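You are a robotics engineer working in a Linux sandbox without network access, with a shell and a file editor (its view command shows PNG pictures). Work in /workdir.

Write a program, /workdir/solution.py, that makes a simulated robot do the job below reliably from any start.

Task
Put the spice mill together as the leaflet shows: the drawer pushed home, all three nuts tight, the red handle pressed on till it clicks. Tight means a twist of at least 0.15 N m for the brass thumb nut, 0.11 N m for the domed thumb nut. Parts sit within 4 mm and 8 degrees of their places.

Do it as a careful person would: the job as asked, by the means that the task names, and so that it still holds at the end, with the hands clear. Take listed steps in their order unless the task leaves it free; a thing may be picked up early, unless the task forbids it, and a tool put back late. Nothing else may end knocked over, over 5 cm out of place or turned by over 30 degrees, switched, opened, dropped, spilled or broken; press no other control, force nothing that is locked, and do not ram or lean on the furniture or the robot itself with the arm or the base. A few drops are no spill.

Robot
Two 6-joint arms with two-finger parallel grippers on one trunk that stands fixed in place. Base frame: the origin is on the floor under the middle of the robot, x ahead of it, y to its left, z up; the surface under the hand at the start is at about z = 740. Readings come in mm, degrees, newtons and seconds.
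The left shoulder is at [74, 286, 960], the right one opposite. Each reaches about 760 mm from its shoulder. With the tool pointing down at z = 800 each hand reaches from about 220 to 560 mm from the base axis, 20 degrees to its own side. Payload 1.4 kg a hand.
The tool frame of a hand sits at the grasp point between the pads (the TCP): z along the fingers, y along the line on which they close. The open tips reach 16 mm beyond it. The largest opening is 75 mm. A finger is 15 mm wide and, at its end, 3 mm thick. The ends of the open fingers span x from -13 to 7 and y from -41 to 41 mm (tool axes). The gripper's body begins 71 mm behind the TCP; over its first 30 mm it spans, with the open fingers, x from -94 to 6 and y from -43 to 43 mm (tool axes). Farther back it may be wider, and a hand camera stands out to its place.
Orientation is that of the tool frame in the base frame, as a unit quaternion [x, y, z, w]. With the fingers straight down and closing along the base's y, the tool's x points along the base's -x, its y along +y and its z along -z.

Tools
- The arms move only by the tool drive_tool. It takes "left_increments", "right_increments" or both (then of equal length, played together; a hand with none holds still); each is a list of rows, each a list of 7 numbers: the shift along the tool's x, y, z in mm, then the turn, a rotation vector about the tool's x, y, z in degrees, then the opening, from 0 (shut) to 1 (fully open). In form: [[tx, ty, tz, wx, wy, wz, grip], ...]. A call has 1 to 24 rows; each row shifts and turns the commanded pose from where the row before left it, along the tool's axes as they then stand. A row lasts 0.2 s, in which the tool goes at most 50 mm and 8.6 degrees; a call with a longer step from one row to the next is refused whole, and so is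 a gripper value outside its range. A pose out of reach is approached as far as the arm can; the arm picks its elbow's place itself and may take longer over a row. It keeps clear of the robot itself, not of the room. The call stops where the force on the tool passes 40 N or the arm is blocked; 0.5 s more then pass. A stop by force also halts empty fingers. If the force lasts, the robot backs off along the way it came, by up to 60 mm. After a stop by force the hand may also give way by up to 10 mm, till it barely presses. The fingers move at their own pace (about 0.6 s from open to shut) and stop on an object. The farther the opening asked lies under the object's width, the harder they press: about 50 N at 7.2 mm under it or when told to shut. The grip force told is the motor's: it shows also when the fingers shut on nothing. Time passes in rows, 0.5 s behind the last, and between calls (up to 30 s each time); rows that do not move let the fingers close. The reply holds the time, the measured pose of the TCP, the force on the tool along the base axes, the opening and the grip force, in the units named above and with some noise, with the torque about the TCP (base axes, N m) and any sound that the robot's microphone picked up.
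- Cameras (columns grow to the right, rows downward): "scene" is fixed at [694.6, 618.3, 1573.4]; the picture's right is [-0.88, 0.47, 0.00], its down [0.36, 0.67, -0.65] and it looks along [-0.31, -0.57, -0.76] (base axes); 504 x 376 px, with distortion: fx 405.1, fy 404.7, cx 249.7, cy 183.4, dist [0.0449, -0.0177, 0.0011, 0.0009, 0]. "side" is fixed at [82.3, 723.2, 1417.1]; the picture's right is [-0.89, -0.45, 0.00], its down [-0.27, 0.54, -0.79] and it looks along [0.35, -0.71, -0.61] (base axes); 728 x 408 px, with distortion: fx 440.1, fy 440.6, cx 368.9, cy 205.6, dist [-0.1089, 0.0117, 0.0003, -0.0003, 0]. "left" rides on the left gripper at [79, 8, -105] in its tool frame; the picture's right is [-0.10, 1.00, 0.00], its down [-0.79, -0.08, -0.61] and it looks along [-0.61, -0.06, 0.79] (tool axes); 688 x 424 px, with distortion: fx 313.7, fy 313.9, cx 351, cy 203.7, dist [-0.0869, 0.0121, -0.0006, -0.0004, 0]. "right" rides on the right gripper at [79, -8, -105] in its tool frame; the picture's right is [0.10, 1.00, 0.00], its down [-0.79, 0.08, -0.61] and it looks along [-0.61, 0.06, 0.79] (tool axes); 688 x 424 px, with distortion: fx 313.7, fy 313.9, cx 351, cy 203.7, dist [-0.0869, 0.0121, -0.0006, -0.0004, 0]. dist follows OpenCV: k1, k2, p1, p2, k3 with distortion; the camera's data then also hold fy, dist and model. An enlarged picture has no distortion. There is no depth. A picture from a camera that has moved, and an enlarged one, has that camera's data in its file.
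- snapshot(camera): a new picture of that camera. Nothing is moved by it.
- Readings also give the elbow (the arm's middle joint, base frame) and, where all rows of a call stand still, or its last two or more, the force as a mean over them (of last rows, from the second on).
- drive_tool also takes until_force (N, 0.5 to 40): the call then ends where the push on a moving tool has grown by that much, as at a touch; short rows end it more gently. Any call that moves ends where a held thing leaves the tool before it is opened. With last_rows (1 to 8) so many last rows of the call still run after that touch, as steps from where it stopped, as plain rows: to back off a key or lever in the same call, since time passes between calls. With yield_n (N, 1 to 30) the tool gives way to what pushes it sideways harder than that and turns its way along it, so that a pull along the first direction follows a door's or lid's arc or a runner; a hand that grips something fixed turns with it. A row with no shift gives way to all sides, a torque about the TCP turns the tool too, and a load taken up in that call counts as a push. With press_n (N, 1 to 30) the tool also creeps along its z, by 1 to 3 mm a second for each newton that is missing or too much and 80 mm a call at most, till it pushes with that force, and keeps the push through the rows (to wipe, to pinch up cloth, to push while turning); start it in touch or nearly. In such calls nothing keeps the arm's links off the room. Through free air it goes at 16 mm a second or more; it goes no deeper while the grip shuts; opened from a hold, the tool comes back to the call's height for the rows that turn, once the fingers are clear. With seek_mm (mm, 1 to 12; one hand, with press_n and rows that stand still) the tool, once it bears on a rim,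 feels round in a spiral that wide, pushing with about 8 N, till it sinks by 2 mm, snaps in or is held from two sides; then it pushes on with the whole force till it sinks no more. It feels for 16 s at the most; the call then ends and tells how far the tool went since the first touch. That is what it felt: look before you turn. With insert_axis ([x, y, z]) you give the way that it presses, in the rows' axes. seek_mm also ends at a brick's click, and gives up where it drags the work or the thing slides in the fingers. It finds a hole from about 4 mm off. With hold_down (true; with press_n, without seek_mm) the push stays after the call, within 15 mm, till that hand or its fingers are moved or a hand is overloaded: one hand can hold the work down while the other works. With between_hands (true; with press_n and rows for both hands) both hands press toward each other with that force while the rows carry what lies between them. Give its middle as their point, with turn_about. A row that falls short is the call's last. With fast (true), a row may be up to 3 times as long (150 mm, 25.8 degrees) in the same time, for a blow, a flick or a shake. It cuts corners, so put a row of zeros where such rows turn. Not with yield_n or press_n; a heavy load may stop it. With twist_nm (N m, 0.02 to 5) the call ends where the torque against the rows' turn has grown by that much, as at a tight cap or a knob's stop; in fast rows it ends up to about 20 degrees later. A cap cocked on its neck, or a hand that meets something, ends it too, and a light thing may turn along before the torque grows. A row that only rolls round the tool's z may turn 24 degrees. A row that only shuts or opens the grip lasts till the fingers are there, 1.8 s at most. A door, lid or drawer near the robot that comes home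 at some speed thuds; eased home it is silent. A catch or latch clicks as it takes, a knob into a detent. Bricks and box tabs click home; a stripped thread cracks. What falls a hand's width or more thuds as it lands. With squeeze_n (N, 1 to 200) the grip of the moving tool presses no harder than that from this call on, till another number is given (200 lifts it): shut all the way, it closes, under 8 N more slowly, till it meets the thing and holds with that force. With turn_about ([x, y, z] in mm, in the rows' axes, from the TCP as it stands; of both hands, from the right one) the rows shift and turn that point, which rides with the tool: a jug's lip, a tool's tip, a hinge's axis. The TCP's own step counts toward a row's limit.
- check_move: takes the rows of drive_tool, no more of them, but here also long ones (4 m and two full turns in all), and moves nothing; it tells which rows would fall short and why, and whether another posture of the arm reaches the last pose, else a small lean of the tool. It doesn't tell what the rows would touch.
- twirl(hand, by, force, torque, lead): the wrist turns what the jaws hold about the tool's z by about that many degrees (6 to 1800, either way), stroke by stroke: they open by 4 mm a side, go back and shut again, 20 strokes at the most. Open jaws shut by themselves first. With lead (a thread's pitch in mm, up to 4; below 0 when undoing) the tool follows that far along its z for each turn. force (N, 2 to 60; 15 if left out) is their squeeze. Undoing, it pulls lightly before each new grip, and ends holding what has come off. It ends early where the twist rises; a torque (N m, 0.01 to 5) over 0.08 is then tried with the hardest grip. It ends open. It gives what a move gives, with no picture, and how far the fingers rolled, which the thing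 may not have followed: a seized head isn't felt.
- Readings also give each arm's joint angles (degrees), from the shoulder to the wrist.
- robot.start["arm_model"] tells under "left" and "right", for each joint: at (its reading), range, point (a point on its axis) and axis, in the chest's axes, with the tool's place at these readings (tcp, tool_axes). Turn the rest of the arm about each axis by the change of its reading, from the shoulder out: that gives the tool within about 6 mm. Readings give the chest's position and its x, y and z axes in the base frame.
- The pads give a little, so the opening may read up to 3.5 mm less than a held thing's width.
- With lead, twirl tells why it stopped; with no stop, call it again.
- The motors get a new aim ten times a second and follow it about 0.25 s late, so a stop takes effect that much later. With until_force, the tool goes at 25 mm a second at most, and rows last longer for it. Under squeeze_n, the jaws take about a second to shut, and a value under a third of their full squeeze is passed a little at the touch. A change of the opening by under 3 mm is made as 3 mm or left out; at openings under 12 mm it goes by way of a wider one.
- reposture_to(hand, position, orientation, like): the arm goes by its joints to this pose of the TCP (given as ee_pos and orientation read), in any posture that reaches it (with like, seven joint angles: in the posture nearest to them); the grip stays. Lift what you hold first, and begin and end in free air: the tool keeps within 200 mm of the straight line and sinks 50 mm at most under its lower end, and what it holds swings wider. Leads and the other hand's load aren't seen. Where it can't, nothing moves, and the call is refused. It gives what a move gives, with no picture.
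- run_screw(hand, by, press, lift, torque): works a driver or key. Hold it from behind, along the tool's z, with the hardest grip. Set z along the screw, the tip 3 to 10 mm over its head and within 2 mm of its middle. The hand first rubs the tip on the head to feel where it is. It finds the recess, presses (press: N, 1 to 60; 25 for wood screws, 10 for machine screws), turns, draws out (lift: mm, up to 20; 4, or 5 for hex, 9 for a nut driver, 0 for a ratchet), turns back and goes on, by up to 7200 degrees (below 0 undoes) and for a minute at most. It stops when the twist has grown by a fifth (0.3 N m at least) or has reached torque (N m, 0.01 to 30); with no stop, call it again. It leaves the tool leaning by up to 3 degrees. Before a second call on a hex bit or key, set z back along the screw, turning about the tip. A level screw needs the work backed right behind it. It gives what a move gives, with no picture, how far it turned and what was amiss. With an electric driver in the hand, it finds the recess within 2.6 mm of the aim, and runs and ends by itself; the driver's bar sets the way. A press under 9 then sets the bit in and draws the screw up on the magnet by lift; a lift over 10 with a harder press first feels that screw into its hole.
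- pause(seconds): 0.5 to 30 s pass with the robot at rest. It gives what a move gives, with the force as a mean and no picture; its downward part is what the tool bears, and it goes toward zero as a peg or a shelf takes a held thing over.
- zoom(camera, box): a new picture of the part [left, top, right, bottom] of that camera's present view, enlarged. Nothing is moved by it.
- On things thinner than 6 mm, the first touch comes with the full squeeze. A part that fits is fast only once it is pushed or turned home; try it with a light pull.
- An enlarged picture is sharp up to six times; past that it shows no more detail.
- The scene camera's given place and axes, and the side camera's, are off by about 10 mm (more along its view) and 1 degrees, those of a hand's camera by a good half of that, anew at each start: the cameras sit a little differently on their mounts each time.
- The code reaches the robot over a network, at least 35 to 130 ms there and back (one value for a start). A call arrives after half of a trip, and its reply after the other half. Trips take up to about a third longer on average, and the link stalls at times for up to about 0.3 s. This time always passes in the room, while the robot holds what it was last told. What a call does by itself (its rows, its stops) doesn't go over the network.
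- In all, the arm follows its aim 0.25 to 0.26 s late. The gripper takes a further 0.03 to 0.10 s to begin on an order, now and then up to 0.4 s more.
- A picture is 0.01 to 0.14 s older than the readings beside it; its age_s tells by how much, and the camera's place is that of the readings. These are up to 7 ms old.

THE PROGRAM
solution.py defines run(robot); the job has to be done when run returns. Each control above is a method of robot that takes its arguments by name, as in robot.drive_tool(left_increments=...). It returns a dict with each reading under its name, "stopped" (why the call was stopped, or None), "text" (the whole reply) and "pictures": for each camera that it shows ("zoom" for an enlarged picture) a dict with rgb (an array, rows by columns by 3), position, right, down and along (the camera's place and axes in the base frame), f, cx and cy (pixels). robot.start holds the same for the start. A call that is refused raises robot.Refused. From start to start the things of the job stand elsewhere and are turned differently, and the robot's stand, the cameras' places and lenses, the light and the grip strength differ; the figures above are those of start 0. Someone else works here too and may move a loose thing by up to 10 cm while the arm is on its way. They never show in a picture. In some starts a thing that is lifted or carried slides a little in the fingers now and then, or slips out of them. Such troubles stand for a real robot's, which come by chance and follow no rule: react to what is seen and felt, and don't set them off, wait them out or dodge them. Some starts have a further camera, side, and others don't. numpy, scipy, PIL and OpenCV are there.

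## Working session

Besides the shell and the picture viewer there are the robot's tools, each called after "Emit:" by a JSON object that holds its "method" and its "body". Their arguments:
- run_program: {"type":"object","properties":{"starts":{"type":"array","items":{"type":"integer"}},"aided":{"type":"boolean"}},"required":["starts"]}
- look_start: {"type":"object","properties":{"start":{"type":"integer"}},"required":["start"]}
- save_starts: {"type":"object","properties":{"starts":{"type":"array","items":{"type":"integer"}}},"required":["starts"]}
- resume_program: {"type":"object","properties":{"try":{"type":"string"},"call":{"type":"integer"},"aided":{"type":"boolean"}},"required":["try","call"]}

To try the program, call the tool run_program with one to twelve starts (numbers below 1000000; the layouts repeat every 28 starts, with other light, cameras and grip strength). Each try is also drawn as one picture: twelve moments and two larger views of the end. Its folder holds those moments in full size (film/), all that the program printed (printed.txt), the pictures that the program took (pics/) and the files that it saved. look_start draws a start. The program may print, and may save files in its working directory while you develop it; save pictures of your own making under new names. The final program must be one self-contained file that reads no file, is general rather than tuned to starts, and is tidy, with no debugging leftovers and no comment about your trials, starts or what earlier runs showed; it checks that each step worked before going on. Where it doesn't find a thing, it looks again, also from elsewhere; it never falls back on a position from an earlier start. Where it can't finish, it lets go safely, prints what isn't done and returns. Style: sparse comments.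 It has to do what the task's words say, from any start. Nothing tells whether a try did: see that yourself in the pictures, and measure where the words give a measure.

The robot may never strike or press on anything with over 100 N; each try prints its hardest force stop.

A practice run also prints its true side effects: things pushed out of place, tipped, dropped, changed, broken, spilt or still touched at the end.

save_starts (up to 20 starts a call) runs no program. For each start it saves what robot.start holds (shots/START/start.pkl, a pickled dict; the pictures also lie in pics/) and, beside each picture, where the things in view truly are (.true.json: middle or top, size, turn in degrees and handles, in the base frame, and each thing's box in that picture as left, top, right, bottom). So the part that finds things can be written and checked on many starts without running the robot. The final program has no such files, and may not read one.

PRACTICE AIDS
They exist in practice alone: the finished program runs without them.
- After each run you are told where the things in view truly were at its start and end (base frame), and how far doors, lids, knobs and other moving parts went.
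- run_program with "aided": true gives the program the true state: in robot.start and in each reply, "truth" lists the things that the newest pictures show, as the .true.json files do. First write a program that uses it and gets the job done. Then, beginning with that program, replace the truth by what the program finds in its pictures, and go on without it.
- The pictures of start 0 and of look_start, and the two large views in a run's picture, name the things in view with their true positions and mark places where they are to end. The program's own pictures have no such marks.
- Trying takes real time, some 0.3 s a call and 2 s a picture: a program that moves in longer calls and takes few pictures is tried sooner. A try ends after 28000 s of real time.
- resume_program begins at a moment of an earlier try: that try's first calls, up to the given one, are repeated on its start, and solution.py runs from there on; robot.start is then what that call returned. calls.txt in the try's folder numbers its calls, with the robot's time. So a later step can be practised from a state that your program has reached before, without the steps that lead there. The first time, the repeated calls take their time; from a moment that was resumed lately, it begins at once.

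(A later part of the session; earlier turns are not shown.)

```bash
cd /workdir; cat src/f_find.py src/f_sight.py src/g_handle.py
```

```text
# ---------------------------------------------------------------- finding things

SURE = 0.6


def tint(rgb):
    logs = np.log(rgb + 5)
    return np.stack([logs[..., 1], logs[..., 0] - logs[..., 1], logs[..., 2] - logs[..., 1]], axis=-1)


def likeness(tints, colour):
    """How well (0 to 1) tints go with a colour."""
    allowed = np.r_[0.6, 0.12 + 0.22 * np.abs(colour[1:])] * (1.4 if colour == STEEL else 1)
    return 1 / (1 + (((tints - colour) / allowed) ** 2).sum(-1) ** 2)


class Chart:
    """The table as from straight above, put together from several views: its tints and how busy it looks."""

    CELL = 2.5

    def __init__(self, views):
        x, y = np.mgrid[120:800:self.CELL, -880:680:self.CELL]
        self.places = np.dstack([x, y, np.full_like(x, TABLE + 14)])
        layers, merits = [], []
        for view in views:
            uv, sight = view.project(self.places), view.pose[:3, 3] - self.places
            power = view.gradient(0)[..., 2]
            busy = cv2.GaussianBlur(power / (power + 0.03), (0, 0), 2)
            layers.append(view.sample(np.dstack([tint(view.level(0)), busy]), uv))
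            merits.append(unit(sight)[..., 2] * view.inside(uv) * view.sample(view.clear(4), uv))
        best = np.argsort(merits, axis=0)[:-4:-1]
        merits = np.take_along_axis(np.array(merits), best, 0)
        layers = np.take_along_axis(np.array(layers), np.where(merits > 0.3, best, best[:1])[..., None], 0)
        self.seen = merits[0] > 0.3
        self.tints, self.busy = np.median(layers[..., :3], axis=0), np.median(layers[..., 3], axis=0) * self.seen

    def blur(self, image, size):
        return cv2.GaussianBlur(image.astype(np.float32), (0, 0), size / self.CELL)

    def mean(self, image, side):
        return cv2.blur(image.astype(np.float32), (int(side / self.CELL),) * 2)

    def peaks(self, image, apart, count):
        """The places where the image is highest."""
        image, found = image.copy(), []
        while len(found) < count and image.max() > 0:
            found.append(self.places.reshape(-1, 3)[image.argmax()])
            image[np.linalg.norm(self.places - found[-1], axis=2) < apart] = 0
        return found


def score(found):
    return found[0]


def facing(views, point, count):
    """The views that show a point best, the best one last."""
    def merit(view):
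        eye = view.pose[:3, 3]
        shows = view.inside(view.project(point), 12) and not hidden(eye, point[None], view.blocks)[0]
        return shows * view.f[0] * (eye - point)[2] / norm(eye - point) ** 2

    return [view for view in sorted(views, key=merit)[-count:] if merit(view) > 0]


def glance(shape, views, pose, reach, others=()):
    """Shifts a shape over the table to where the views show its edges best. Returns how well, and the pose."""
    ticks = np.linspace(-reach, reach, 11)
    shifts = np.array([(x, y, 0) for x in ticks for y in ticks])
    total, count = np.zeros(len(shifts)), 1e-6
    for view in views:
        size = view.f[0] / norm(view.pose[:3, 3] - pose[:3, 3])
        level = int(np.clip(np.log2(size * reach / 10 + 1e-3) + 0.5, 0, 3))
        edges = Edges(view, shape, pose, others, size * np.ptp(shape.points, axis=0).max() / 14, 60)
        if len(edges.P) > 8:
            uv = view.project(apply(pose, edges.P) + shifts[:, None]) / 2 ** level
            total += edge_strength(view.sample(view.gradient(level), uv), edges.normal).sum(1)
            count += len(edges.P)
    return total.max() / count, moved(pose, shifts[total.argmax()])


class Finder(Bench):
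    """Finds the boards and the parts in pictures."""

    def near(self, point, *but):
        """Meshes that may hide something at a point."""
        meshes = [part.mesh for part in self.placed(*but)] + self.holders
        meshes = [mesh for mesh in meshes if np.linalg.norm(mesh[0] - point, axis=1).min() < 110]
        return meshes + [hand.part.shape.at(hand.pose @ hand.load) for hand in self.hands if hand.part and hand.part not in but]

    def rested(self, part, pose):
        """The pose, let down onto the table or a board."""
        P = apply(pose, np.r_[part.shape.points, part.cloud])
        return moved(pose, UP * (self.floor(P) - P[:, 2]).max())

    def tipped(self, part, pose):
        """The pose of a part that has tipped over a board's edge, in a list that is empty if there is no edge."""
        middle, size = apply(pose, part.box.mean(0)), np.ptp(part.box, axis=0).max()
        ring = np.array([direction(a) for a in range(0, 360, 10)])
        slope = (self.floor(middle + (size / 2 + 5) * ring) - TABLE) @ ring
        for tilt in np.arange(590 / size, 36 if norm(slope) > 1 else 0, 2):
            T = self.rested(part, frame(middle, rot(np.cross(unit(slope), UP) * tilt)) @ frame(-middle) @ pose)
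            if apply(T, part.shape.points)[:, 2].min() < TABLE + 1:
                return [T]
        return []

    def adjust(self, part, views, pose, spread, yaw=8.0):
        """Fits a loose part near a pose. Returns how well it shows, and the pose."""
        middle, upright = apply(pose, part.box.mean(0)), abs(pose[2, 2]) > 0.7
        askew = abs(wrap(angle(pose[:3, 2], UP), 90)) > 3 or part.name == 'spindle' and not upright
        spread = (spread, spread, *((2.5, 6, 6) if askew else (1, 0.7, 0.7)), 0.1 if part.spin and upright else yaw)
        others = self.near(middle, part)
        motion, seen = refit([part.shape.at(pose)], views, frame(middle), spread, others)
        return seen * (0.5 + 0.5 * self.coloured(part, views, motion @ pose, others)), motion @ pose

    def coloured(self, part, views, pose, others):
        """How well the views show the part's colour at a pose."""
        P = apply(pose, part.cloud[::len(part.cloud) // 60 + 1] * 0.8 + part.box.mean(0) * 0.2)
        tints = [view.sample(view.level(0), view.project(P)[None])[0, ~hidden(view.pose[:3, 3], P, view.blocks + others)] for view in views]
        return likeness(np.median(tint(np.vstack(tints)), axis=0), part.colour) if sum(map(len, tints)) else 0.0

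    def postures(self, part, at):
        """The ways in which a part may rest at a place."""
        centred = frame(-part.box.mean(0))
        poses = [standing(at, yaw) @ centred for yaw in ((0,) if part.spin else range(-45, 46 if part is self.body else 315, 15))]
        if part.spin:
            poses += [lying(part, at, yaw) for yaw in range(0, 180 if part.flips else 360, 30) if part.height > 10]
            if not part.flips and part.name.endswith(('brass nut', 'burr')):
                poses.append(frame(at) @ turn(y=180) @ centred)
        return [self.rested(part, pose) for pose in poses]

    def identify(self, part, views, at, reach):
        """The way of resting near a place that fits the views best: how well, and the pose."""
        others = self.near(at, part)
        found = [glance(part.shape, views[-3:], pose, reach, others) for pose in self.postures(part, at)]
        poses = [self.rested(part, pose) for _, pose in found[:part.spin] + sorted(found[part.spin:], key=score)[-2:]]
        poses += [T for pose in (poses[0], poses[-1]) for T in self.tipped(part, pose)]
        return max((self.adjust(part, views, pose, max(reach / 4, 3), 10) for pose in poses), key=score)

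    def find_boards(self, views, chart):
        shape = Shape(block((-150, 150), (-150, 150), (-10, 0), 20))
        boards, busy = [], np.minimum(chart.busy, 0.4)
        outline = chart.mean(busy, 324) * 324 ** 2 - chart.mean(busy, 276) * 276 ** 2
        for colour in (GREEN, CREAM):
            cover = chart.mean(likeness(chart.tints, colour) * chart.seen, 300) * (outline / 28800 - chart.mean(busy, 276))
            if boards:
                cover *= np.linalg.norm(chart.places - boards[0][:3, 3] - (0, 590, 0), axis=2) < 110
            at = chart.peaks(cover, 1, 1)[0] - 4 * UP
            seeing = facing(views, at, 6)
            pose = max((glance(shape, seeing, standing(at, yaw), 40) for yaw in range(-12, 13, 3)), key=score)[1]
            pose, seen = fit(shape, seeing, pose, (6, 6, 0.3, 0.1, 0.1, 2))
            note('board', seen)
            if seen < 0.3:
                raise Trouble('a parts board was not found')
            boards.append(level(pose, TABLE + 10))
        self.set_boards(*boards)

    def homes(self, part):
        """Where a part lies if it is in its holder."""
        green, cream = self.boards
        return {'spindle': [cream @ shift(100, -105, 2)], 'crank': [green @ shift(25, 90.5, 9) @ turn(z=-90)],
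                'washer': [cream @ shift(-110, y, 8) for y in (-20, 40)]}.get(part.name.split()[-1], [])

    def open_table(self, chart, *but):
        """Mask of the places on the table where no part or holder is known to be."""
        x, y = (chart.places - self.centre)[..., :2].transpose(2, 0, 1)
        things = np.vstack([self.fixed, *(apply(part.pose, part.cloud) for part in self.placed(*but))])
        free = cKDTree(things[things[:, 2] > TABLE + 11, :2]).query(chart.places[..., :2], distance_upper_bound=8)[0] > 7
        return free & chart.seen & (x > -225) & (x < np.where(abs(y) < 225, 165, 300)) & (abs(y) < 720)

    def cluttered(self, chart, free):
        """Mask of the wide, busy patches that are no parts."""
        busy = (chart.busy > 0.12) & free
        return (chart.mean(chart.mean(busy, 120) > 0.7, 130) > 0) & (chart.mean(busy, 25) > 0.6)

    def overlaps(self, part, pose):
        middle = apply(pose, part.box.mean(0))
        return any(norm((other.middle - middle)[:2]) < np.ptp(other.box, axis=0).min() / 2 + 6 for other in self.placed(part))

    def candidates(self, part, views, chart):
        """Likely poses of a part with how well each fits, the best first."""
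        found = [self.adjust(part, seeing, pose, 3, 3) for pose in self.homes(part)
                 if (seeing := facing(views, apply(pose, part.box.mean(0)), 4)) and not self.overlaps(part, pose)]
        if max(found, key=score, default=(0,))[0] < 0.4:
            size, free = np.sort(np.ptp(part.box, axis=0))[1:].prod() ** 0.5 / 2, self.open_table(chart, part)
            like = likeness(chart.tints, part.colour) * free
            like = np.maximum(chart.blur(like, size * 0.6) - 0.5 * chart.blur(like, size * 2.5), 0) + 0.1 * (part.colour == STEEL)
            busy = np.maximum(chart.blur(chart.busy * free, size * 0.8) - 0.7 * chart.blur(chart.busy * free, size * 2.5), 0) + 0.05
            x, y = (chart.places - self.centre)[..., :2].transpose(2, 0, 1)
            unlikely = self.cluttered(chart, free) | (x < -195) | (abs(y) > 620)
            for at in chart.peaks(like * busy * free * np.where(unlikely, 0.2, 1), size + 8, 8):
                if (seeing := facing(views, at, 4)) and max(found, key=score, default=(0,))[0] < SURE:
                    found += [f for f in [self.identify(part, seeing, at, max(8, 0.6 * size))] if not self.overlaps(part, f[1])]
        return sorted((f for f in found if f[0] > 0.22), key=score, reverse=True)

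    def find_all(self, views):
        """Finds the boards and the parts, the plainest first. Returns the parts that are in doubt."""
        chart, doubtful = Chart(views), []
        self.find_boards(views, chart)
        for part in self.parts.values():
            found = self.candidates(part, views, chart)
            FOUND.extend((part.name, *f) for f in found)
            seen, part.pose = found[0] if found else (0, None)
            note('found', part.name, seen, part.pose is not None and part.middle)
            if seen < 0.5:
                doubtful.append(part)
        clutter = chart.places[::2, ::2][self.cluttered(chart, self.open_table(chart))[::2, ::2]] + 6 * UP
        self.clutter = clutter[[all(norm((P - part.middle)[:2]) > part.radius + 25 for part in self.placed()) for P in clutter]]
        return doubtful


# ---------------------------------------------------------------- looking

class Lookout(Finder):
    """Keeps the poses of the parts up to date."""

    def inspect(self, hand, part):
        """Looks at a loose part from where the hand is and corrects its pose."""
        view = hand.look(part.corners(part.pose), 16)
        if getattr(part, 'tilt', 0) > 4:
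            part.tilt = 0
            pose, seen = self.identify(part, [view], part.middle, 4)
        else:
            pose, seen = self.adjust(part, [view], part.pose, 5)
        note('inspect', part.name, seen, pose[:3, 3] - part.pose[:3, 3], rotvec(pose @ inv(part.pose)))
        DEBUG(view, [(part.shape, pose)], 'inspect %s %.2f' % (part.name, seen))
        if seen < 0.25:
            raise Trouble('the %s is not where it was' % part.name)
        part.pose = pose

    def sight_mill(self, view, spread=4.0):
        """Corrects the mill's pose from a picture."""
        mill = self.mill()
        self.set_mill(level(self.body.pose @ shift(z=75), TABLE))
        motion, seen = refit([part.mesh for part in mill], [view], self.body.pose @ shift(z=75), (spread, spread, 0.8, 0.3, 0.3, spread * 0.7),
                             self.near(self.body.middle, *mill), 3 * (spread > 2))
        note('mill', seen, (motion @ self.body.pose)[:3, 3] - self.body.pose[:3, 3], rotvec(motion))
        if seen < 0.25:
            raise Trouble('the mill is not where it was')
        self.set_mill(motion @ self.body.pose)

    def sight_load(self, hand, view, spread=1.0):
        """Corrects the held part's pose in the fingers from a picture."""
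        part = hand.part
        motion, seen = refit([part.shape.at(view.tool @ hand.load)], [view], view.tool @ shift(z=11),
                             spread * np.array([1.5, 0.4, 1.5, 0.8, 3, 0.8 if part.spin else 2]), self.near(view.tool[:3, 3], part), 3 * (spread > 0.6))
        change = inv(view.tool @ shift(z=11)) @ motion @ view.tool @ shift(z=11)
        note('load', part.name, seen, change[:3, 3], rotvec(change))
        if seen > 0.25:
            hand.load = inv(view.tool) @ motion @ view.tool @ hand.load
        return seen


# ---------------------------------------------------------------- taking and putting parts

def spun(pose, like):
    """The pose, turned about its own z to come closest to another."""
    R = pose[:3, :3].T @ like[:3, :3]
    return pose @ turn(z=np.degrees(np.arctan2(R[1, 0] - R[0, 1], R[0, 0] + R[1, 1])))


class Handler(Lookout):
    """Moves parts about."""

    def pick(self, part, option, lift=HOVER):
        """Takes a part. Gives up, so that the plan can be made anew, if it is not quite where it was thought to be."""
        hand, grip = option.hand, option.grip
        self.use(hand)
        part.pose, hand.grip = option.pose, min(grip.width + 12, 75) / 75
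        self.travel(hand, moved(option.tool, HOVER * UP))
        if part is self.body:
            self.sight_mill(hand.look(part.corners(part.pose)))
        else:
            self.inspect(hand, part)
        tool = (spun(part.pose, option.pose) if part.spin else part.pose) @ grip.pose
        if norm(tool[:3, 3] - option.tool[:3, 3]) > 7 or norm(rotvec(inv(tool) @ option.tool)) > 8:
            return False
        hand.line(moved(tool, 14 * UP))
        hand.line(tool, 5)
        hand.settle(tool, swing=2.5, tries=2)
        at = hand.pose
        hand.fingers(0)
        note('pick', part.name, hand.name, grip.lean, 'off', (inv(tool) @ at)[:3, 3], (inv(tool) @ hand.pose)[:3, 3], 'width', hand.width, hand.force)
        if abs(hand.width + 1 - grip.width) > 3:
            self.let_go(hand, grip.width + 12)
            raise Trouble('the fingers missed the %s' % part.name)
        hand.part, hand.held = part, hand.width
        hand.load = frame((inv(hand.pose) @ tool)[:3, 3] * (1, 0, 1)) @ inv(grip.pose)
        if lift:
            hand.bear(-part.weight, part.middle)
            hand.line(moved(hand.pose, lift * UP), 10)
            self.keep(hand)
        return True

    def keep(self, hand):
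        """Makes sure that the hand still has its part."""
        if hand.width < hand.held - 3:
            part, hand.part = hand.part, None
            hand.bear()
            part.pose = None
            raise Trouble('the %s slipped out of the fingers' % part.name)

    def let_go(self, hand, width, rise=HOVER):
        hand.bear()
        hand.trim = np.zeros(6)
        hand.drive([hand.kin.inverse(hand.reading)], False)
        hand.fingers(width)
        hand.part = None
        hand.line(moved(hand.pose, rise * UP), 12)

    def put_down(self, option):
        hand = option.hand
        part = hand.part
        self.travel(hand, moved(option.tool, HOVER * UP))
        self.keep(hand)
        self.sight_load(hand, hand.look(part.corners(hand.pose @ hand.load)))
        pose = spun(option.pose, hand.pose @ hand.load) if part.spin else option.pose
        tool = self.rested(part, pose) @ inv(hand.load)
        hand.line(moved(tool, 8 * UP), 12)
        hand.bear(0.3 - part.weight)
        hand.line(moved(tool, -2 * UP), 3)
        pose = hand.pose @ hand.load
        note('put down', part.name, hand.name, option.grip.lean, (hand.pose - tool)[:3, 3], hand.force)
        self.let_go(hand, hand.width + 12)
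        if pose[2, 2] > 0.7:
            pose = spun(standing(pose[:3, 3]), pose)
        part.pose = self.rested(part, pose)

    def fetch(self, part, goals, lift=HOVER):
        """Gets a part into a hand, by way of other grips where needed, and returns the goal that this grip can reach."""
        for _ in range(8):
            take, put, last = self.route(part, goals)
            note('route', part.name, take.hand.name, take.grip.lean, take.cost, put.cost, last, put.pose[:3, 3], put.pose[2, 2])
            if self.pick(part, take, lift):
                if last:
                    return put
                self.put_down(put)
                if goals is None:
                    return None
        raise Trouble('the %s could not be got hold of' % part.name)

    def line_up(self, hand, seat, like, offset, first=False):
        """Looks at the held part and the mill and returns the tool pose that holds the part off its seat by the offset."""
        part = hand.part
        held = part.corners(hand.pose @ hand.load)
        view = hand.look(np.r_[held, held - unit(self.body.pose[:3, :3] @ offset) * (35 if first else 20)], 22 if first else 10)
        self.sight_load(hand, view, 1.0 if first else 0.5)
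        self.sight_mill(view, 3.0 if first else 1.0)
        DEBUG(view, [(part.shape, view.tool @ hand.load), (Shape(*[p.mesh for p in self.mill()]), np.eye(4))], 'line up ' + part.name)
        return self.aim_at(hand, seat, like, offset)

    def aim_at(self, hand, seat, like, offset):
        pose = self.body.pose @ frame(offset) @ seat
        return (spun(pose, like @ hand.load) if hand.part.spin else pose) @ inv(hand.load)

    def off_seat(self, hand, seat):
        """Where the held part is, as seen from its seat, in the mill's axes."""
        return (inv(self.body.pose) @ hand.pose @ hand.load)[:3, 3] - seat[:3, 3]

    def approach(self, hand, seat, like, entry):
        """Brings the held part to rest just above the place where it meets the mill."""
        self.travel(hand, self.aim_at(hand, seat, like, (entry + 14) * UP))
        self.keep(hand)
        tool = self.line_up(hand, seat, like, (entry + 3.5) * UP, True)
        hand.line(tool, 6)
        for _ in range(3):
            hand.settle(tool, 0.5)
            tool = self.line_up(hand, seat, like, (entry + 3.5) * UP)
            note('above', self.off_seat(hand, seat), 'trim', hand.trim, 'give', hand.give(hand.goal) - hand.trim)
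            if norm(self.off_seat(hand, seat)[:2]) < 0.7:
                break

    def sink(self, hand, seat, like, height):
        """Lowers the held part along the mill's axis to a height above its seat, feeling round if it catches."""
        weight = hand.part.weight
        for radius in (2.5, 5.0, None):
            hand.bear(-weight)
            hand.line(self.aim_at(hand, seat, like, (height - 2) * UP), 3)
            top = self.off_seat(hand, seat)[2]
            note('sink', height, self.off_seat(hand, seat), hand.force)
            if top < height + 1.8 or radius is None:
                return top < height + 1.8
            hand.bear(1.5 - weight)
            circle = [radius * min(k / 8, 1, (22 - k) / 3) * direction(45 * k) + UP * top for k in range(1, 23)]
            hand.drive([hand.reach(self.aim_at(hand, seat, like, offset)) for offset in circle])
            note('wiggle', radius, self.off_seat(hand, seat), hand.force)
            if self.off_seat(hand, seat)[2] < height + 1.8:
                return True
```

```bash
cd /workdir; cat src/h_job.py; cat dev/r1.py dev/r2.py dev/rec.py dev/aid.py dev/dbg.py dev/dry.py dev/e5.py
```

```text
# ---------------------------------------------------------------- turning nuts

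PROBE = 10.0


class Strokes:
    """A hand's way of turning a nut: its grip and the yaws between which it goes to and fro."""

    def __init__(self, bench, hand, seat, grip, high, span):
        self.bench, self.hand, self.seat, self.grip, self.high, self.span = bench, hand, seat, grip, high, span
        self.opened = (grip.width + 11) / 75

    def tool(self, turned):
        return standing(apply(self.bench.body.pose, self.seat), self.high - turned) @ self.grip.pose

    @property
    def turned(self):
        return wrap(self.high + 90 - heading(self.hand.pose[:3, 1]) - 150) + 150

    def arc(self, start, end, step):
        return [self.hand.reach(self.tool(turned)) for turned in np.linspace(start, end, int(abs(end - start) / step) + 2)[1:]]

    @property
    def lag(self):
        return (self.hand.kin.inverse(self.hand.reading) - self.hand.goal)[5]

    def probe(self):
        """Takes hold and turns a little. Tells the twist (N m) that holds the wrist back."""
        self.hand.fingers(0)
        if abs(self.hand.width + 1 - self.grip.width) > 3:
            self.release()
            raise Trouble('the fingers missed a nut')
        slack = self.lag
        self.hand.drive(self.arc(0, PROBE, 5) + self.arc(PROBE, PROBE, 1))
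        note('probe', slack, self.lag, (slack - self.lag) / SOFTNESS[5] / np.cos(np.radians(self.grip.lean)))
        return (slack - self.lag) / SOFTNESS[5] / np.cos(np.radians(self.grip.lean))

    def forward(self, start, **options):
        return self.hand.drive(self.arc(start, self.span, 8.2), **options)

    def release(self, then=()):
        pressed = 3 * self.hand.bears.any()
        self.hand.bear()
        path = self.arc(self.turned, self.turned, 1) * (pressed + 3) + list(then)
        self.hand.drive(path, grips=[0] * pressed + [self.opened] * (len(path) - pressed), fast=True)

    def back(self):
        self.release(self.arc(self.turned, 0, 19) + self.arc(0, 0, 1) * 2)


# ---------------------------------------------------------------- the job

class Assembler(Handler):
    """Follows the leaflet."""

    def sweep(self, place):
        """Points that the drawer and the mill pass over on their way to a place, and those needed round it."""
        def patch(pose, x, y):
            return apply(pose, [(a, b, 20) for a in np.linspace(*x, 24) for b in np.linspace(-y, y, 24)])

        start = self.body.pose
        return np.vstack([patch(start, (-215, -60), 58), patch(place, (-110, 103), 102),
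                          *(patch(blend(start, place, t), (-80, 68), 68) for t in np.linspace(0, 1, 6))])

    def in_the_way(self, parts, sweep):
        way = cKDTree(sweep[:, :2])
        return [part for part in parts if way.query(apply(part.pose, part.cloud)[:, :2])[0].min() < 10]

    def strays(self):
        return [part for part in self.placed() if part.spin and part.seat is None and part.name != 'spindle' and 'washer' not in part.name]

    def choose_place(self):
        """A place between the boards where the hands can work on the mill from straight above."""
        start, best = self.body.pose, (np.inf, self.body.pose)
        left, right = (hand.kin.base[:2] for hand in self.hands)
        hemmed = [part for part in self.strays() if norm(part.middle - start[:3, 3]) < 190 and self.ease(part) > 4]
        for x, y in itertools.product(range(-130, 61, 10), range(-70, 71, 10)):
            pose = frame(self.centre + (x, y, 0), start[:3, :3])
            corners = apply(pose, list(itertools.product((-72, 80), (-80, 80), (0,))))
            if (self.floor(corners) == TABLE).all() and corners[:, 0].min() > self.centre[0] - 200:
                at = pose[:2, 3]
                cost = 4 * max(norm(at - right) - 375, 0) + max(norm(at - left) - 470, 0) + 0.3 * norm(at - start[:2, 3])
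                if cost < best[0]:
                    cost += 120 * len(self.in_the_way(hemmed, self.sweep(pose)))
                    best = min(best, (cost, pose), key=lambda place: place[0])
        return best[1]

    def clear_way(self, place):
        """Moves aside the parts that lie in the way of the drawer or of the mill."""
        self.reserved = self.sweep(place)
        while True:
            ease = {part: self.ease(part) for part in self.in_the_way(self.strays(), self.reserved)}
            note('in the way', {p.name: round(e, 1) for p, e in ease.items()})
            if min(ease.values(), default=np.inf) == np.inf:
                return
            self.fetch(min(ease, key=ease.get), None)

    def slide_drawer(self):
        drawer, seat = self.parts['drawer'], shift(-62.2, 0, 12)
        goals = self.options(drawer, [self.body.pose @ shift(-38, 0, 2) @ seat], self.body.pose[:3, 0] * -85)
        goal = self.fetch(drawer, goals)
        hand, like = goal.hand, goal.tool
        self.travel(hand, self.aim_at(hand, seat, like, (-124, 0, 6)))
        self.keep(hand)
        for first in (True, False):
            hand.settle(self.line_up(hand, seat, like, (-116, 0, 5), first))
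            note('before', self.off_seat(hand, seat))
        hand.line(self.aim_at(hand, seat, like, (-38, 0, 3)), 6)
        note('slid', self.off_seat(hand, seat), hand.force)
        hand.line(self.aim_at(hand, seat, like, (-38, 0, -1.5)), 3)
        note('slid', self.off_seat(hand, seat), hand.force)
        drawer.pose = hand.pose @ hand.load
        self.let_go(hand, hand.width + 8, 60)
        hand.look()
        self.push_drawer()

    def push_drawer(self):
        drawer, seat = self.parts['drawer'], shift(-62.2, 0, 12)
        out = (inv(self.body.pose) @ drawer.pose)[0, 3] - seat[0, 3]
        pusher = Part('knob', [lathe([(0, 0), (1, 0), (0, 0.1)], sides=3)], BRASS, 0, grips((0, 0, 0), 0, -99, 6, (90, 270)), spin=False)
        at = lambda x: self.body.pose @ shift(x - 96, 0, 24)
        drawer.pose, drawer.seat = self.body.pose @ seat, seat
        option = min(self.options(pusher, [at(-12)], self.body.pose[:3, 0] * out).values(), key=lambda o: o.cost)
        drawer.pose = self.body.pose @ shift(out) @ seat
        hand = option.hand
        self.use(hand)
        hand.grip = 0
        self.travel(hand, at(out - 12) @ option.grip.pose)
        for x in (-10, 12):
            stopped = hand.line(at(x) @ option.grip.pose, 5)
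            note('push', x, (inv(at(0)) @ hand.pose)[:3, 3], hand.force, stopped)
        hand.line(at(-15) @ option.grip.pose)
        hand.line(moved(hand.pose, 70 * UP))
        drawer.pose = self.body.pose @ seat
        hand.fingers(75)
        self.verify(hand, drawer)

    def draw_mill(self, place):
        for _ in range(3):
            cost, take, put = cheapest(self.options(self.body, [self.body.pose]), self.options_at(place))
            if self.pick(self.body, take, 0):
                break
        hand = take.hand
        stopped = hand.line(place @ inv(hand.load), 10)
        note('dragged', stopped, (hand.pose @ hand.load - place)[:3, 3], hand.force)
        pose = hand.pose @ hand.load
        self.let_go(hand, hand.width + 10, 70)
        self.set_mill(level(pose, TABLE))
        view = hand.look(self.body.corners(self.body.pose))
        self.sight_mill(view)
        self.reserved = np.zeros((0, 3))

    def options_at(self, place):
        start = self.body.pose
        self.set_mill(place)
        found = self.options(self.body, [place])
        self.set_mill(start)
        return found

    def verify(self, hand, part):
        view = hand.look(part.corners(part.pose), 30)
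        self.sight_mill(view)
        motion, seen = refit([part.mesh], [view], self.body.pose @ frame(part.seat[:3, 3]), (1.5, 1.5, 4, 2, 2, 2), self.near(part.middle, part))
        off = inv(self.body.pose) @ motion @ part.pose
        note('verify', part.name, seen, off[:3, 3] - part.seat[:3, 3], rotvec(off @ inv(part.seat)))
        DEBUG(view, [(part.shape, motion @ part.pose)], 'verify ' + part.name)

    def stack(self, name, seats, entry, leans=None, stages=(0,)):
        part = self.parts[name]
        goals = self.options(part, [self.body.pose @ shift(z=stages[-1]) @ seat for seat in seats], (entry + 14 - stages[-1]) * UP, leans)
        goal = self.fetch(part, goals)
        seat = min(seats, key=lambda seat: norm(rotvec(inv(self.body.pose @ seat) @ goal.pose)))
        hand = goal.hand
        self.approach(hand, seat, goal.tool, entry)
        for height in (entry - 7, *stages):
            if not self.sink(hand, seat, goal.tool, height):
                note('STUCK')
                break
        part.pose, part.seat = self.body.pose @ seat, seat
        self.let_go(hand, hand.width + 10, 30)
        self.verify(hand, part)

    def strokes(self, part, seat, hands, leans, enough=360):
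        """The way of turning a nut that has most room."""
        cloud, best = self.cloud(part, *(self.parts[name] for name in ('spindle', 'crank') if not any(seat[:2]))), (0, None)
        yaws = range(-180, 400, 4)
        for grip in part.grips[:len(LEANS + SIDEWAYS)]:
            if grip.lean not in leans:
                continue
            tools = [standing(apply(self.body.pose, seat), yaw) @ grip.pose for yaw in yaws]
            for hand in hands:
                rooms = []
                for yaw, tool in zip(yaws, tools):
                    room = min(hand.slack(tool), hand.slack(moved(tool, 25 * UP))) + 3
                    room = min(room, self.gap(tool, cloud, grip.width - 2, grip.width + 11)) if room > 6 else 0
                    rooms = (rooms + [room])[-enough // 4 - 1:] if room > 6 else []
                    span = 4 * len(rooms) - 4
                    if span > 0 and (merit := span + (np.mean(rooms) - abs(grip.lean) / 30) / 8) > best[0]:
                        best = (merit, Strokes(self, hand, seat, grip, yaw, span))
        if best[0] < 28:
            raise Trouble('there is no room to turn the %s' % part.name)
        note('strokes', best[1].hand.name, best[1].grip.lean, best[1].high, best[1].span)
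        return best[1]

    def straddle(self, part, strokes):
        """Brings the open fingers to both sides of a nut."""
        hand = strokes.hand
        hand.grip = strokes.opened
        self.travel(hand, moved(strokes.tool(0), 25 * UP))
        self.verify(hand, part)
        hand.line(strokes.tool(0), 8)
        hand.settle(strokes.tool(0), 1.2, 1, 2.5)

    def tighten(self, part, strokes, needed, most):
        """Turns a nut on until the wrist feels the needed twist, by so many degrees at most."""
        turned = 0.0
        for count in itertools.count(1):
            twist = strokes.probe()
            if twist > needed:
                return
            if twist < 0.07:
                strokes.forward(PROBE, twist_nm=0.17)
            turned += strokes.turned
            note('stroke', count, turned)
            strokes.back()
            if turned > most or count > 60:
                raise Trouble('the %s does not come tight' % part.name)
            if count % 4 == 0:
                self.sight_mill(strokes.hand.look(self.body.corners(self.body.pose)), 2.5)
                strokes.hand.line(strokes.tool(0))

    def hold_crank(self, force):
        """Takes the crank by the end of its arm, brings it round to its place and bears down on it, so that it binds the spindle."""
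        crank, hand = self.parts['crank'], self.hands[1]
        ends = grips((85, 0, 3), 13.4, -20, 8, (180,), (34, 42, 50)) + grips((85, 0, 3), 13.4, -20, 8, (0,), (-50, -60))
        sagging = shift(11) @ turn(y=3) @ shift(-11)
        self.sight_crank(hand)
        home = self.body.pose @ CRANK @ sagging
        takes, puts = (self.options(crank, [pose], 25 * UP, grips=ends) for pose in (crank.pose, home))
        cost, take, put = cheapest({key: option for key, option in takes.items() if option.hand is hand}, puts)
        note('hold', take.grip.lean, take.cost, put.cost)
        hand.grip = 34 / 75
        self.travel(hand, moved(take.tool, 30 * UP))
        self.sight_crank(hand)
        tool = crank.pose @ take.grip.pose
        hand.line(tool, 8)
        hand.settle(tool, 1.5, 1, 2.5)
        hand.fingers(0)
        note('pinched', hand.width, (inv(tool) @ hand.pose)[:3, 3])
        home = self.body.pose @ CRANK @ sagging
        hand.drive([hand.reach(blend(crank.pose, home, t) @ take.grip.pose) for t in np.linspace(0, 1, 8)])
        crank.pose, crank.seat = home, inv(self.body.pose) @ home
        for share in (0.3, 0.65, 1):
            hand.bear(force * share, apply(home, (85, 0, 3)))
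            hand.drive([hand.goal] * 2)
        note('held', (hand.pose - home @ take.grip.pose)[:3, 3], hand.force)
        self.blocked = np.vstack([apply(hand.pose, surface_points(block(*box.T), 8)) for box in HOUSINGS] + [surface_points(gripper(13).at(hand.pose))])

    def sight_crank(self, hand):
        """Finds which way the crank points."""
        crank = self.parts['crank']
        view = hand.look(np.r_[crank.corners(crank.pose), self.body.corners(self.body.pose)], 15)
        self.sight_mill(view)
        axis, others = self.body.pose @ shift(z=150), self.near(crank.middle, crank)
        found = []
        for yaw in range(-60, 31, 10):
            pose = axis @ turn(z=yaw) @ inv(axis) @ crank.pose
            motion, seen = refit([crank.shape.at(pose)], [view], frame(axis[:3, 3], pose[:3, :3]), (0.5, 0.5, 0.7, 1, 1.5, 4), others, 1)
            found.append((seen, motion @ pose))
        seen, crank.pose = max(found, key=lambda f: f[0])
        crank.seat = inv(self.body.pose) @ crank.pose
        note('crank', seen, heading(crank.seat[:3, 0]), crank.seat[:3, 3], crank.seat[2, 0], np.array([f[0] for f in found]))
        DEBUG(view, [(crank.shape, crank.pose)], 'crank')
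def run(robot):
    robot=_LOG[1]=Recorder(robot)
    B=Assembler(robot);aided(robot,B)
    try:
        place=B.extra=B.choose_place();note('place',place[:3,3],B.body.pose[:3,3])
        B.clear_way(place);dump(B,'cleared')
        B.slide_drawer();dump(B,'drawer')
        B.draw_mill(place);dump(B,'drawn')
        B.stack('ring burr',[shift(z=58.8)],16);dump(B,'ring')
        B.stack('spindle',[shift(z=52)],35,stages=(12,0));dump(B,'spindle')
    except Exception:
        import traceback;note(traceback.format_exc())
def run(robot):
    robot=_LOG[1]=Recorder(robot)
    B=resumed(robot,'026_start1','straddled');part=B.parts['domed nut'];left,hand=B.hands;crank=B.parts['crank']
    try:
        S=Strokes(B,left,(0,0,164.8),next(g for g in part.grips if g.lean==60),-24,60)
        def tell(h=left):
            h.look(part.corners(part.pose),90)
            T={t['name'][:6]:t for t in robot.truth}
            note('rel',wrap(T['domed ']['yaw']-T['burr s']['yaw']),[(n,t['centre'],t['yaw'],t['tilt']) for n,t in T.items() if n in ('iron c','burr s','wooden','red cr')],h.width)
        for P in (17,24): hand.bear(P);hand.drive([hand.goal]*3)
        note('held',hand.force,hand.pose[:3,3]-hand.pose_at(hand.goal)[:3,3])
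        for k in range(3):
            S.probe();S.forward(PROBE);S.back();tell()
        left.line(moved(left.pose,25*UP));B.blocked=np.zeros((0,3))
        for P in (16,8,0): hand.bear(P);hand.drive([hand.goal]*3)
        tell();B.park(left)
        B.let_go(hand,34,30);B.sight_crank(hand);dump(B,'tight')
        part=B.parts['handle'];seat=crank.seat@PIN@shift(z=8.6)
        goals=B.options(part,[B.body.pose@seat],30*UP);goal=B.fetch(part,goals);hand=goal.hand
        B.approach(hand,seat,goal.tool,15);dump(B,'above')
        part=B.parts['domed nut']
        for h in (10,6,2):
            hand.line(B.aim_at(hand,seat,goal.tool,h*UP),3);note('down',h,B.off_seat(hand,seat),hand.force)
        tell(hand)
        for P in (3,6,9,12,15,18,21,24):
            hand.bear(P,apply(B.body.pose@seat,(0,0,15)));hand.drive([hand.goal]*3);note('press',P,B.off_seat(hand,seat),hand.force,hand.width)
        tell(hand)
    except Exception:
        import traceback;note(traceback.format_exc())
# development only: records the robot's replies for offline replay
import pickle as _pk, time as _time, builtins as _bi
class Recorder:
    def __init__(s, robot):
        s._r=robot; s.Refused=robot.Refused; s.start=robot.start; s.calls=0; s.truth=robot.start.get('truth'); s.now=0
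        s._f=open('calls.pkl','wb'); s._put('start',{},robot.start)
    def _put(s,name,k,r):
        r=dict(r)
        r['pictures']={c:{a:b for a,b in p.items() if a!='rgb'} for c,p in r.get('pictures',{}).items()}
        _pk.dump((name,k,r),s._f); s._f.flush()
    def __getattr__(s,name):
        def f(**k):
            try: r=getattr(s._r,name)(**k)
            except s.Refused as e:
                s._put(name,k,{'refused':str(e)}); raise
            s.calls+=1; s._put(name,k,r); s.truth=r.get('truth',s.truth); s.now=r.get('time',s.now)
            odd=[l for l in r.get('text','').split('\n') if l and not l.startswith(('time:','left_','right_','chest','left joints','right joints'))]
            if odd and name not in('zoom','snapshot'): note('>>',name,' | '.join(odd)[:400])
            return r
        return f
_LOG=[None,None]
def note(*a):
    if _LOG[0] is None: _LOG[0]=open('out.txt','w')
    r=_LOG[1]
    _bi.print('[%d %.0fs]'%(r.calls,r.now) if r is not None else '',*[np.round(x,2) if isinstance(x,(np.ndarray,float,np.floating)) else x for x in a],file=_LOG[0],flush=True)
np.set_printoptions(suppress=True,linewidth=170,precision=2)
def truth(robot,name):
    return [t for t in robot.start['truth'] if name in t['name']]
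# development only: fills the bench from the truth
NAMES={'wooden mill body':('body',90,(-1,0)),'mill drawer':('drawer',90,(-36.5,0)),'ring burr':('ring burr',0,(0,0)),'burr spindle':('spindle',0,(0,0)),'iron hopper':('hopper',0,(0,0)),
 'white spacer':('spacer',0,(0,0)),'brass setting wheel':('wheel',0,(0,0)),'iron crank':('crank',0,(-42.5,0)),'domed thumb nut':('domed nut',0,(0,0)),'red crank handle':('handle',0,(0,0)),
 'washer':('washer',0,(0,0)),'brass thumb nut':('brass nut',0,(0,0))}
def from_truth(B,things,G=np.eye(4)):
    seen=set();bd={}
    for t in things:
        if 'board' in t['name']: bd[t['name'][0]]=G@standing([*t['centre'][:2],750],wrap(t['yaw'],90));continue
        if t['name'] not in NAMES: continue
        n,dy,o=NAMES[t['name']]
        if n in('washer','brass nut'): n=('second ' if n in seen else 'first ')+n;seen.add(n.split(' ',1)[1])
        p=B.parts[n];c=np.array(t['centre'],float)
        if t['tilt']>45: p.pose=G@lying(p,c-UP*p.radius,t['yaw'])
        else: p.pose=G@standing(np.r_[c[:2],t['foot_top_z'][0] if t['tilt']<4 else c[2]-p.height/2],t['yaw']+dy)@shift(*o)
        p.tilt=t['tilt']
    B.set_boards(bd['g'],bd['c'])
def shot_truth(s):
    import json,glob
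    T={}
    for f in glob.glob(f'/workdir/shots/{s}/pics/*.true.json'):
        for t in json.load(open(f))['things']: T[t['name'],round(t['centre'][0]),round(t['centre'][1])]=t
    return list(T.values())
import os as _os
_N=[0]
def DEBUG(view,items,text):
    im=view.rgb.copy()
    for n,(shape,T) in enumerate(items):
        try: e=Edges(view,shape,T,[s.at(t) for m,(s,t) in enumerate(items) if m!=n],spacing=7,most=1000)
        except Exception: continue
        for u in e.uv: cv2.circle(im,tuple(int(v) for v in np.round(u*16)),14,[(0,255,0),(255,0,255),(0,255,255)][n%3],-1,cv2.LINE_AA,4)
    c=_LOG[1].calls if _LOG[1] else 0
    cv2.putText(im,'%d %s'%(c,text),(3,18),0,.7,(255,255,0),2,cv2.LINE_AA)
    _N[0]+=1;cv2.imwrite('d%04d_%03d.jpg'%(c,_N[0]),im[...,::-1])
def dump(B,tag):
    S={'hands':[(h.offsets,h.sag,h.tip,h.root,h.camera,h.aim,h.grip,h.part and h.part.name,h.load,getattr(h,'held',0)) for h in B.hands],'more':[{k:getattr(h,k) for k in('goal','lead','trim','bears','lever')} for h in B.hands],
       'parts':{n:{k:v for k,v in vars(p).items() if k in('pose','seat','tilt')} for n,p in B.parts.items()},'boards':B.boards,'reserved':B.reserved,'calls':_LOG[1].calls,'extra':getattr(B,'extra',None)}
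    _pk.dump(S,open('state_%s.pkl'%tag,'wb'));note('=== state',tag)
def restore(B,path):
    S=_pk.load(open(path,'rb'))
    for h,v in zip(B.hands,S['hands']):
        h.offsets,h.sag,h.tip,h.root,h.camera,h.aim,h.grip,n,h.load,h.held=v;h.part=B.parts[n] if n else None
    for h,v in zip(B.hands,S.get('more',[{}]*2)):
        if v: vars(h).update(v)
        else: h.restart()
    for n,v in S['parts'].items(): vars(B.parts[n]).update(v)
    B.set_boards(*S['boards']);B.reserved=S['reserved'];B.extra=S['extra'];_LOG[1].calls=S['calls']
def which(robot):
    import json
    p=np.array(robot.start['pictures']['scene']['position'])
    for s in (0,1,3,4,6,7,8,10):
        if norm(_pk.load(open(f'/workdir/shots/{s}/start.pkl','rb'))['pictures']['scene']['position']-p)<.5: return s
def aided(robot,B):
    s=which(robot);c=_pk.load(open(f'/workdir/runs/008_start{s}/cal.pkl','rb'))[0]
    for h in B.hands: h.offsets,h.sag,h.tip,h.root,h.camera=c[h.name]
    from_truth(B,shot_truth(s),_pk.load(open('/workdir/dev/gauge.pkl','rb'))[str(s)])
def resumed(robot,run,tag):
    class S: start=_pk.load(open('/workdir/shots/%s/start.pkl'%run.split('start')[-1],'rb'))
    B=Assembler(S)
    for h in B.hands: h.robot,h.reply=robot,robot.start
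    restore(B,f'/workdir/runs/{run}/state_{tag}.pkl');return B
# dry run on an ideal robot without pictures: checks planning only
from v import *
import v as _v
src=source()+open('rec.py').read()+open('aid.py').read()+open('dbg.py').read()
exec(src)
def note(*a):
    if VERB or a[0] in('route','tight way','place'): print(' ',*[np.round(x,1) if isinstance(x,(np.ndarray,float,np.floating)) else x for x in a])
VERB=False
def DEBUG(*a): pass
def dump(*a): pass
class Ideal:
    class Refused(Exception): pass
    def __init__(s,st):
        s.start=st;s.r=dict(st,stopped=None,text='');s.T={n:frame(st[n+'_ee_pos'],quaternion_matrix(st[n+'_orientation'])) for n in('left','right')};s.t=0;s.pics=0
    def drive_tool(s,**k):
        from scipy.spatial.transform import Rotation
        s.r=dict(s.r)
        for n in s.T:
            rows=k.get(n+'_increments')
            if not rows: continue
            s.t+=.2*len(rows)+.6
            for r in rows:
                assert norm(r[:3])<=50 and (norm(r[3:6])<=8.6 or norm(r[:5])<1e-6 and abs(r[5])<=24)
                s.T[n]=s.T[n]@twist(r[:6])
            s.r[n+'_ee_pos']=s.T[n][:3,3];s.r[n+'_orientation']=Rotation.from_matrix(s.T[n][:3,:3]).as_quat()
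            s.r[n+'_grip_width']=rows[-1][6]*75 if rows[-1][6] else s.want
        return s.r
_pick=Handler.pick
def pick(self,part,option,*a):
    R.want=option.grip.width-1;return _pick(self,part,option,*a)
Handler.pick=pick
def look(self,*a): R.pics+=1
Hand.look=look
for n in('inspect','sight_mill','sight_load','verify'): setattr(Assembler,n,lambda *a,**k:1)
Handler.line_up=lambda self,hand,seat,like,offset,first=False:self.aim_at(hand,seat,like,offset)
exec(open(sys.argv[1]+'.py').read().replace('robot=_LOG[1]=Recorder(robot)','pass').replace('aided(robot,B)','from_truth(B,shot_truth(S))').replace('note(traceback','print(traceback'))
for S in map(int,sys.argv[2:]):
    R=Ideal(pickle.load(open(f'/workdir/shots/{S}/start.pkl','rb')));t=time.time();print('start',S);run(R);print('  robot time %.0f, pictures %d, cpu %.0f'%(R.t,R.pics,time.time()-t))
SURVEY=((250,-560,930,-25,0),(410,-540,925,-75,0),(430,-420,925,45,0),(250,-340,925,10,-8),(380,-300,945,0,15),
        (430,-230,925,-65,0),(330,-260,905,105,0),(420,-110,925,75,0),(250,-130,930,25,0),(330,-30,935,-20,0))
def run(robot):
    robot=_LOG[1]=Recorder(robot)
    H={n:Hand(robot,n) for n in ('left','right')}
    park=lambda h:h.swing([h.angles(pointing((250,-h.kin.sign*430,1000),-h.kin.sign*20))])
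    for n in ('right','left'):
        h=H[n];s=h.kin.sign;park(H['left' if n=='right' else 'right'])
        for k,(x,y,z,yaw,lean) in enumerate(SURVEY):
            y=y if s>0 else -y-(100 if y<-500 else 50 if y<-400 else 0)
            a=h.angles(pointing((x,y,z),s*yaw,lean))
            st=h.swing([a]);h.look();note('survey',n,k,st,h.kin.slack(a))
            if k==3:
                for w in (75,30,0,75):
                    h.fingers(w)
                    if w==75 and h.width<74: h.fingers(w)
                    h.look(apply(h.pose,[[0,-48,-25],[0,48,-25],[0,-40,16],[0,40,16]]));note('fingers',n,h.width)
                    if w==0: h.fingers(75);break
    T={t['name']:t for t in robot.truth}
    last='left'
    for name,rad in (('iron hopper',90),('washer',14),('ring burr',32),('burr spindle',65),('brass thumb nut',18),('wooden mill body',95),('red crank handle',20),('brass setting wheel',22),('iron crank',56),('mill drawer',80),('domed thumb nut',18),('white spacer',14)):
        ts=truth(robot,name)
        if not ts: continue
        c=np.array(ts[0]['centre'])
        n='left' if c[1]>0 else 'right'
        h=H[n]
        if n!=last: park(H[last]);last=n
        az=heading(c-h.kin.base);done=0
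        for dy,lean in ((0,0),(70,10),(-60,25),(20,35),(-20,20),(0,30),(35,20)):
            R=pointing(c,az+dy,lean)
            cam=R@h.camera
            ray=cam[:3,:3]@unit([0,-.3,1])
            for dist in (max(170,rad*3),200,230,260,290,320):
                P=moved(R,c-ray*max(dist,rad*2.8)-cam[:3,3])
                if min(P[2,3],(P@h.camera)[2,3]-10)>(900 if c[0]>430 or rad>60 else 830) and h.slack(P)>3: break
            else: continue
            def high(T):
                a=h.angles(T)
                while h.pose_at(a)[2,3]<935: a=a+[0,-2,0,1,0,0]
                return a
            st=h.swing([high(h.pose),high(P),h.angles(P)])
            h.look(c[None],rad+14);note('close',name,n,st)
            done+=1
            if done==3: break
```

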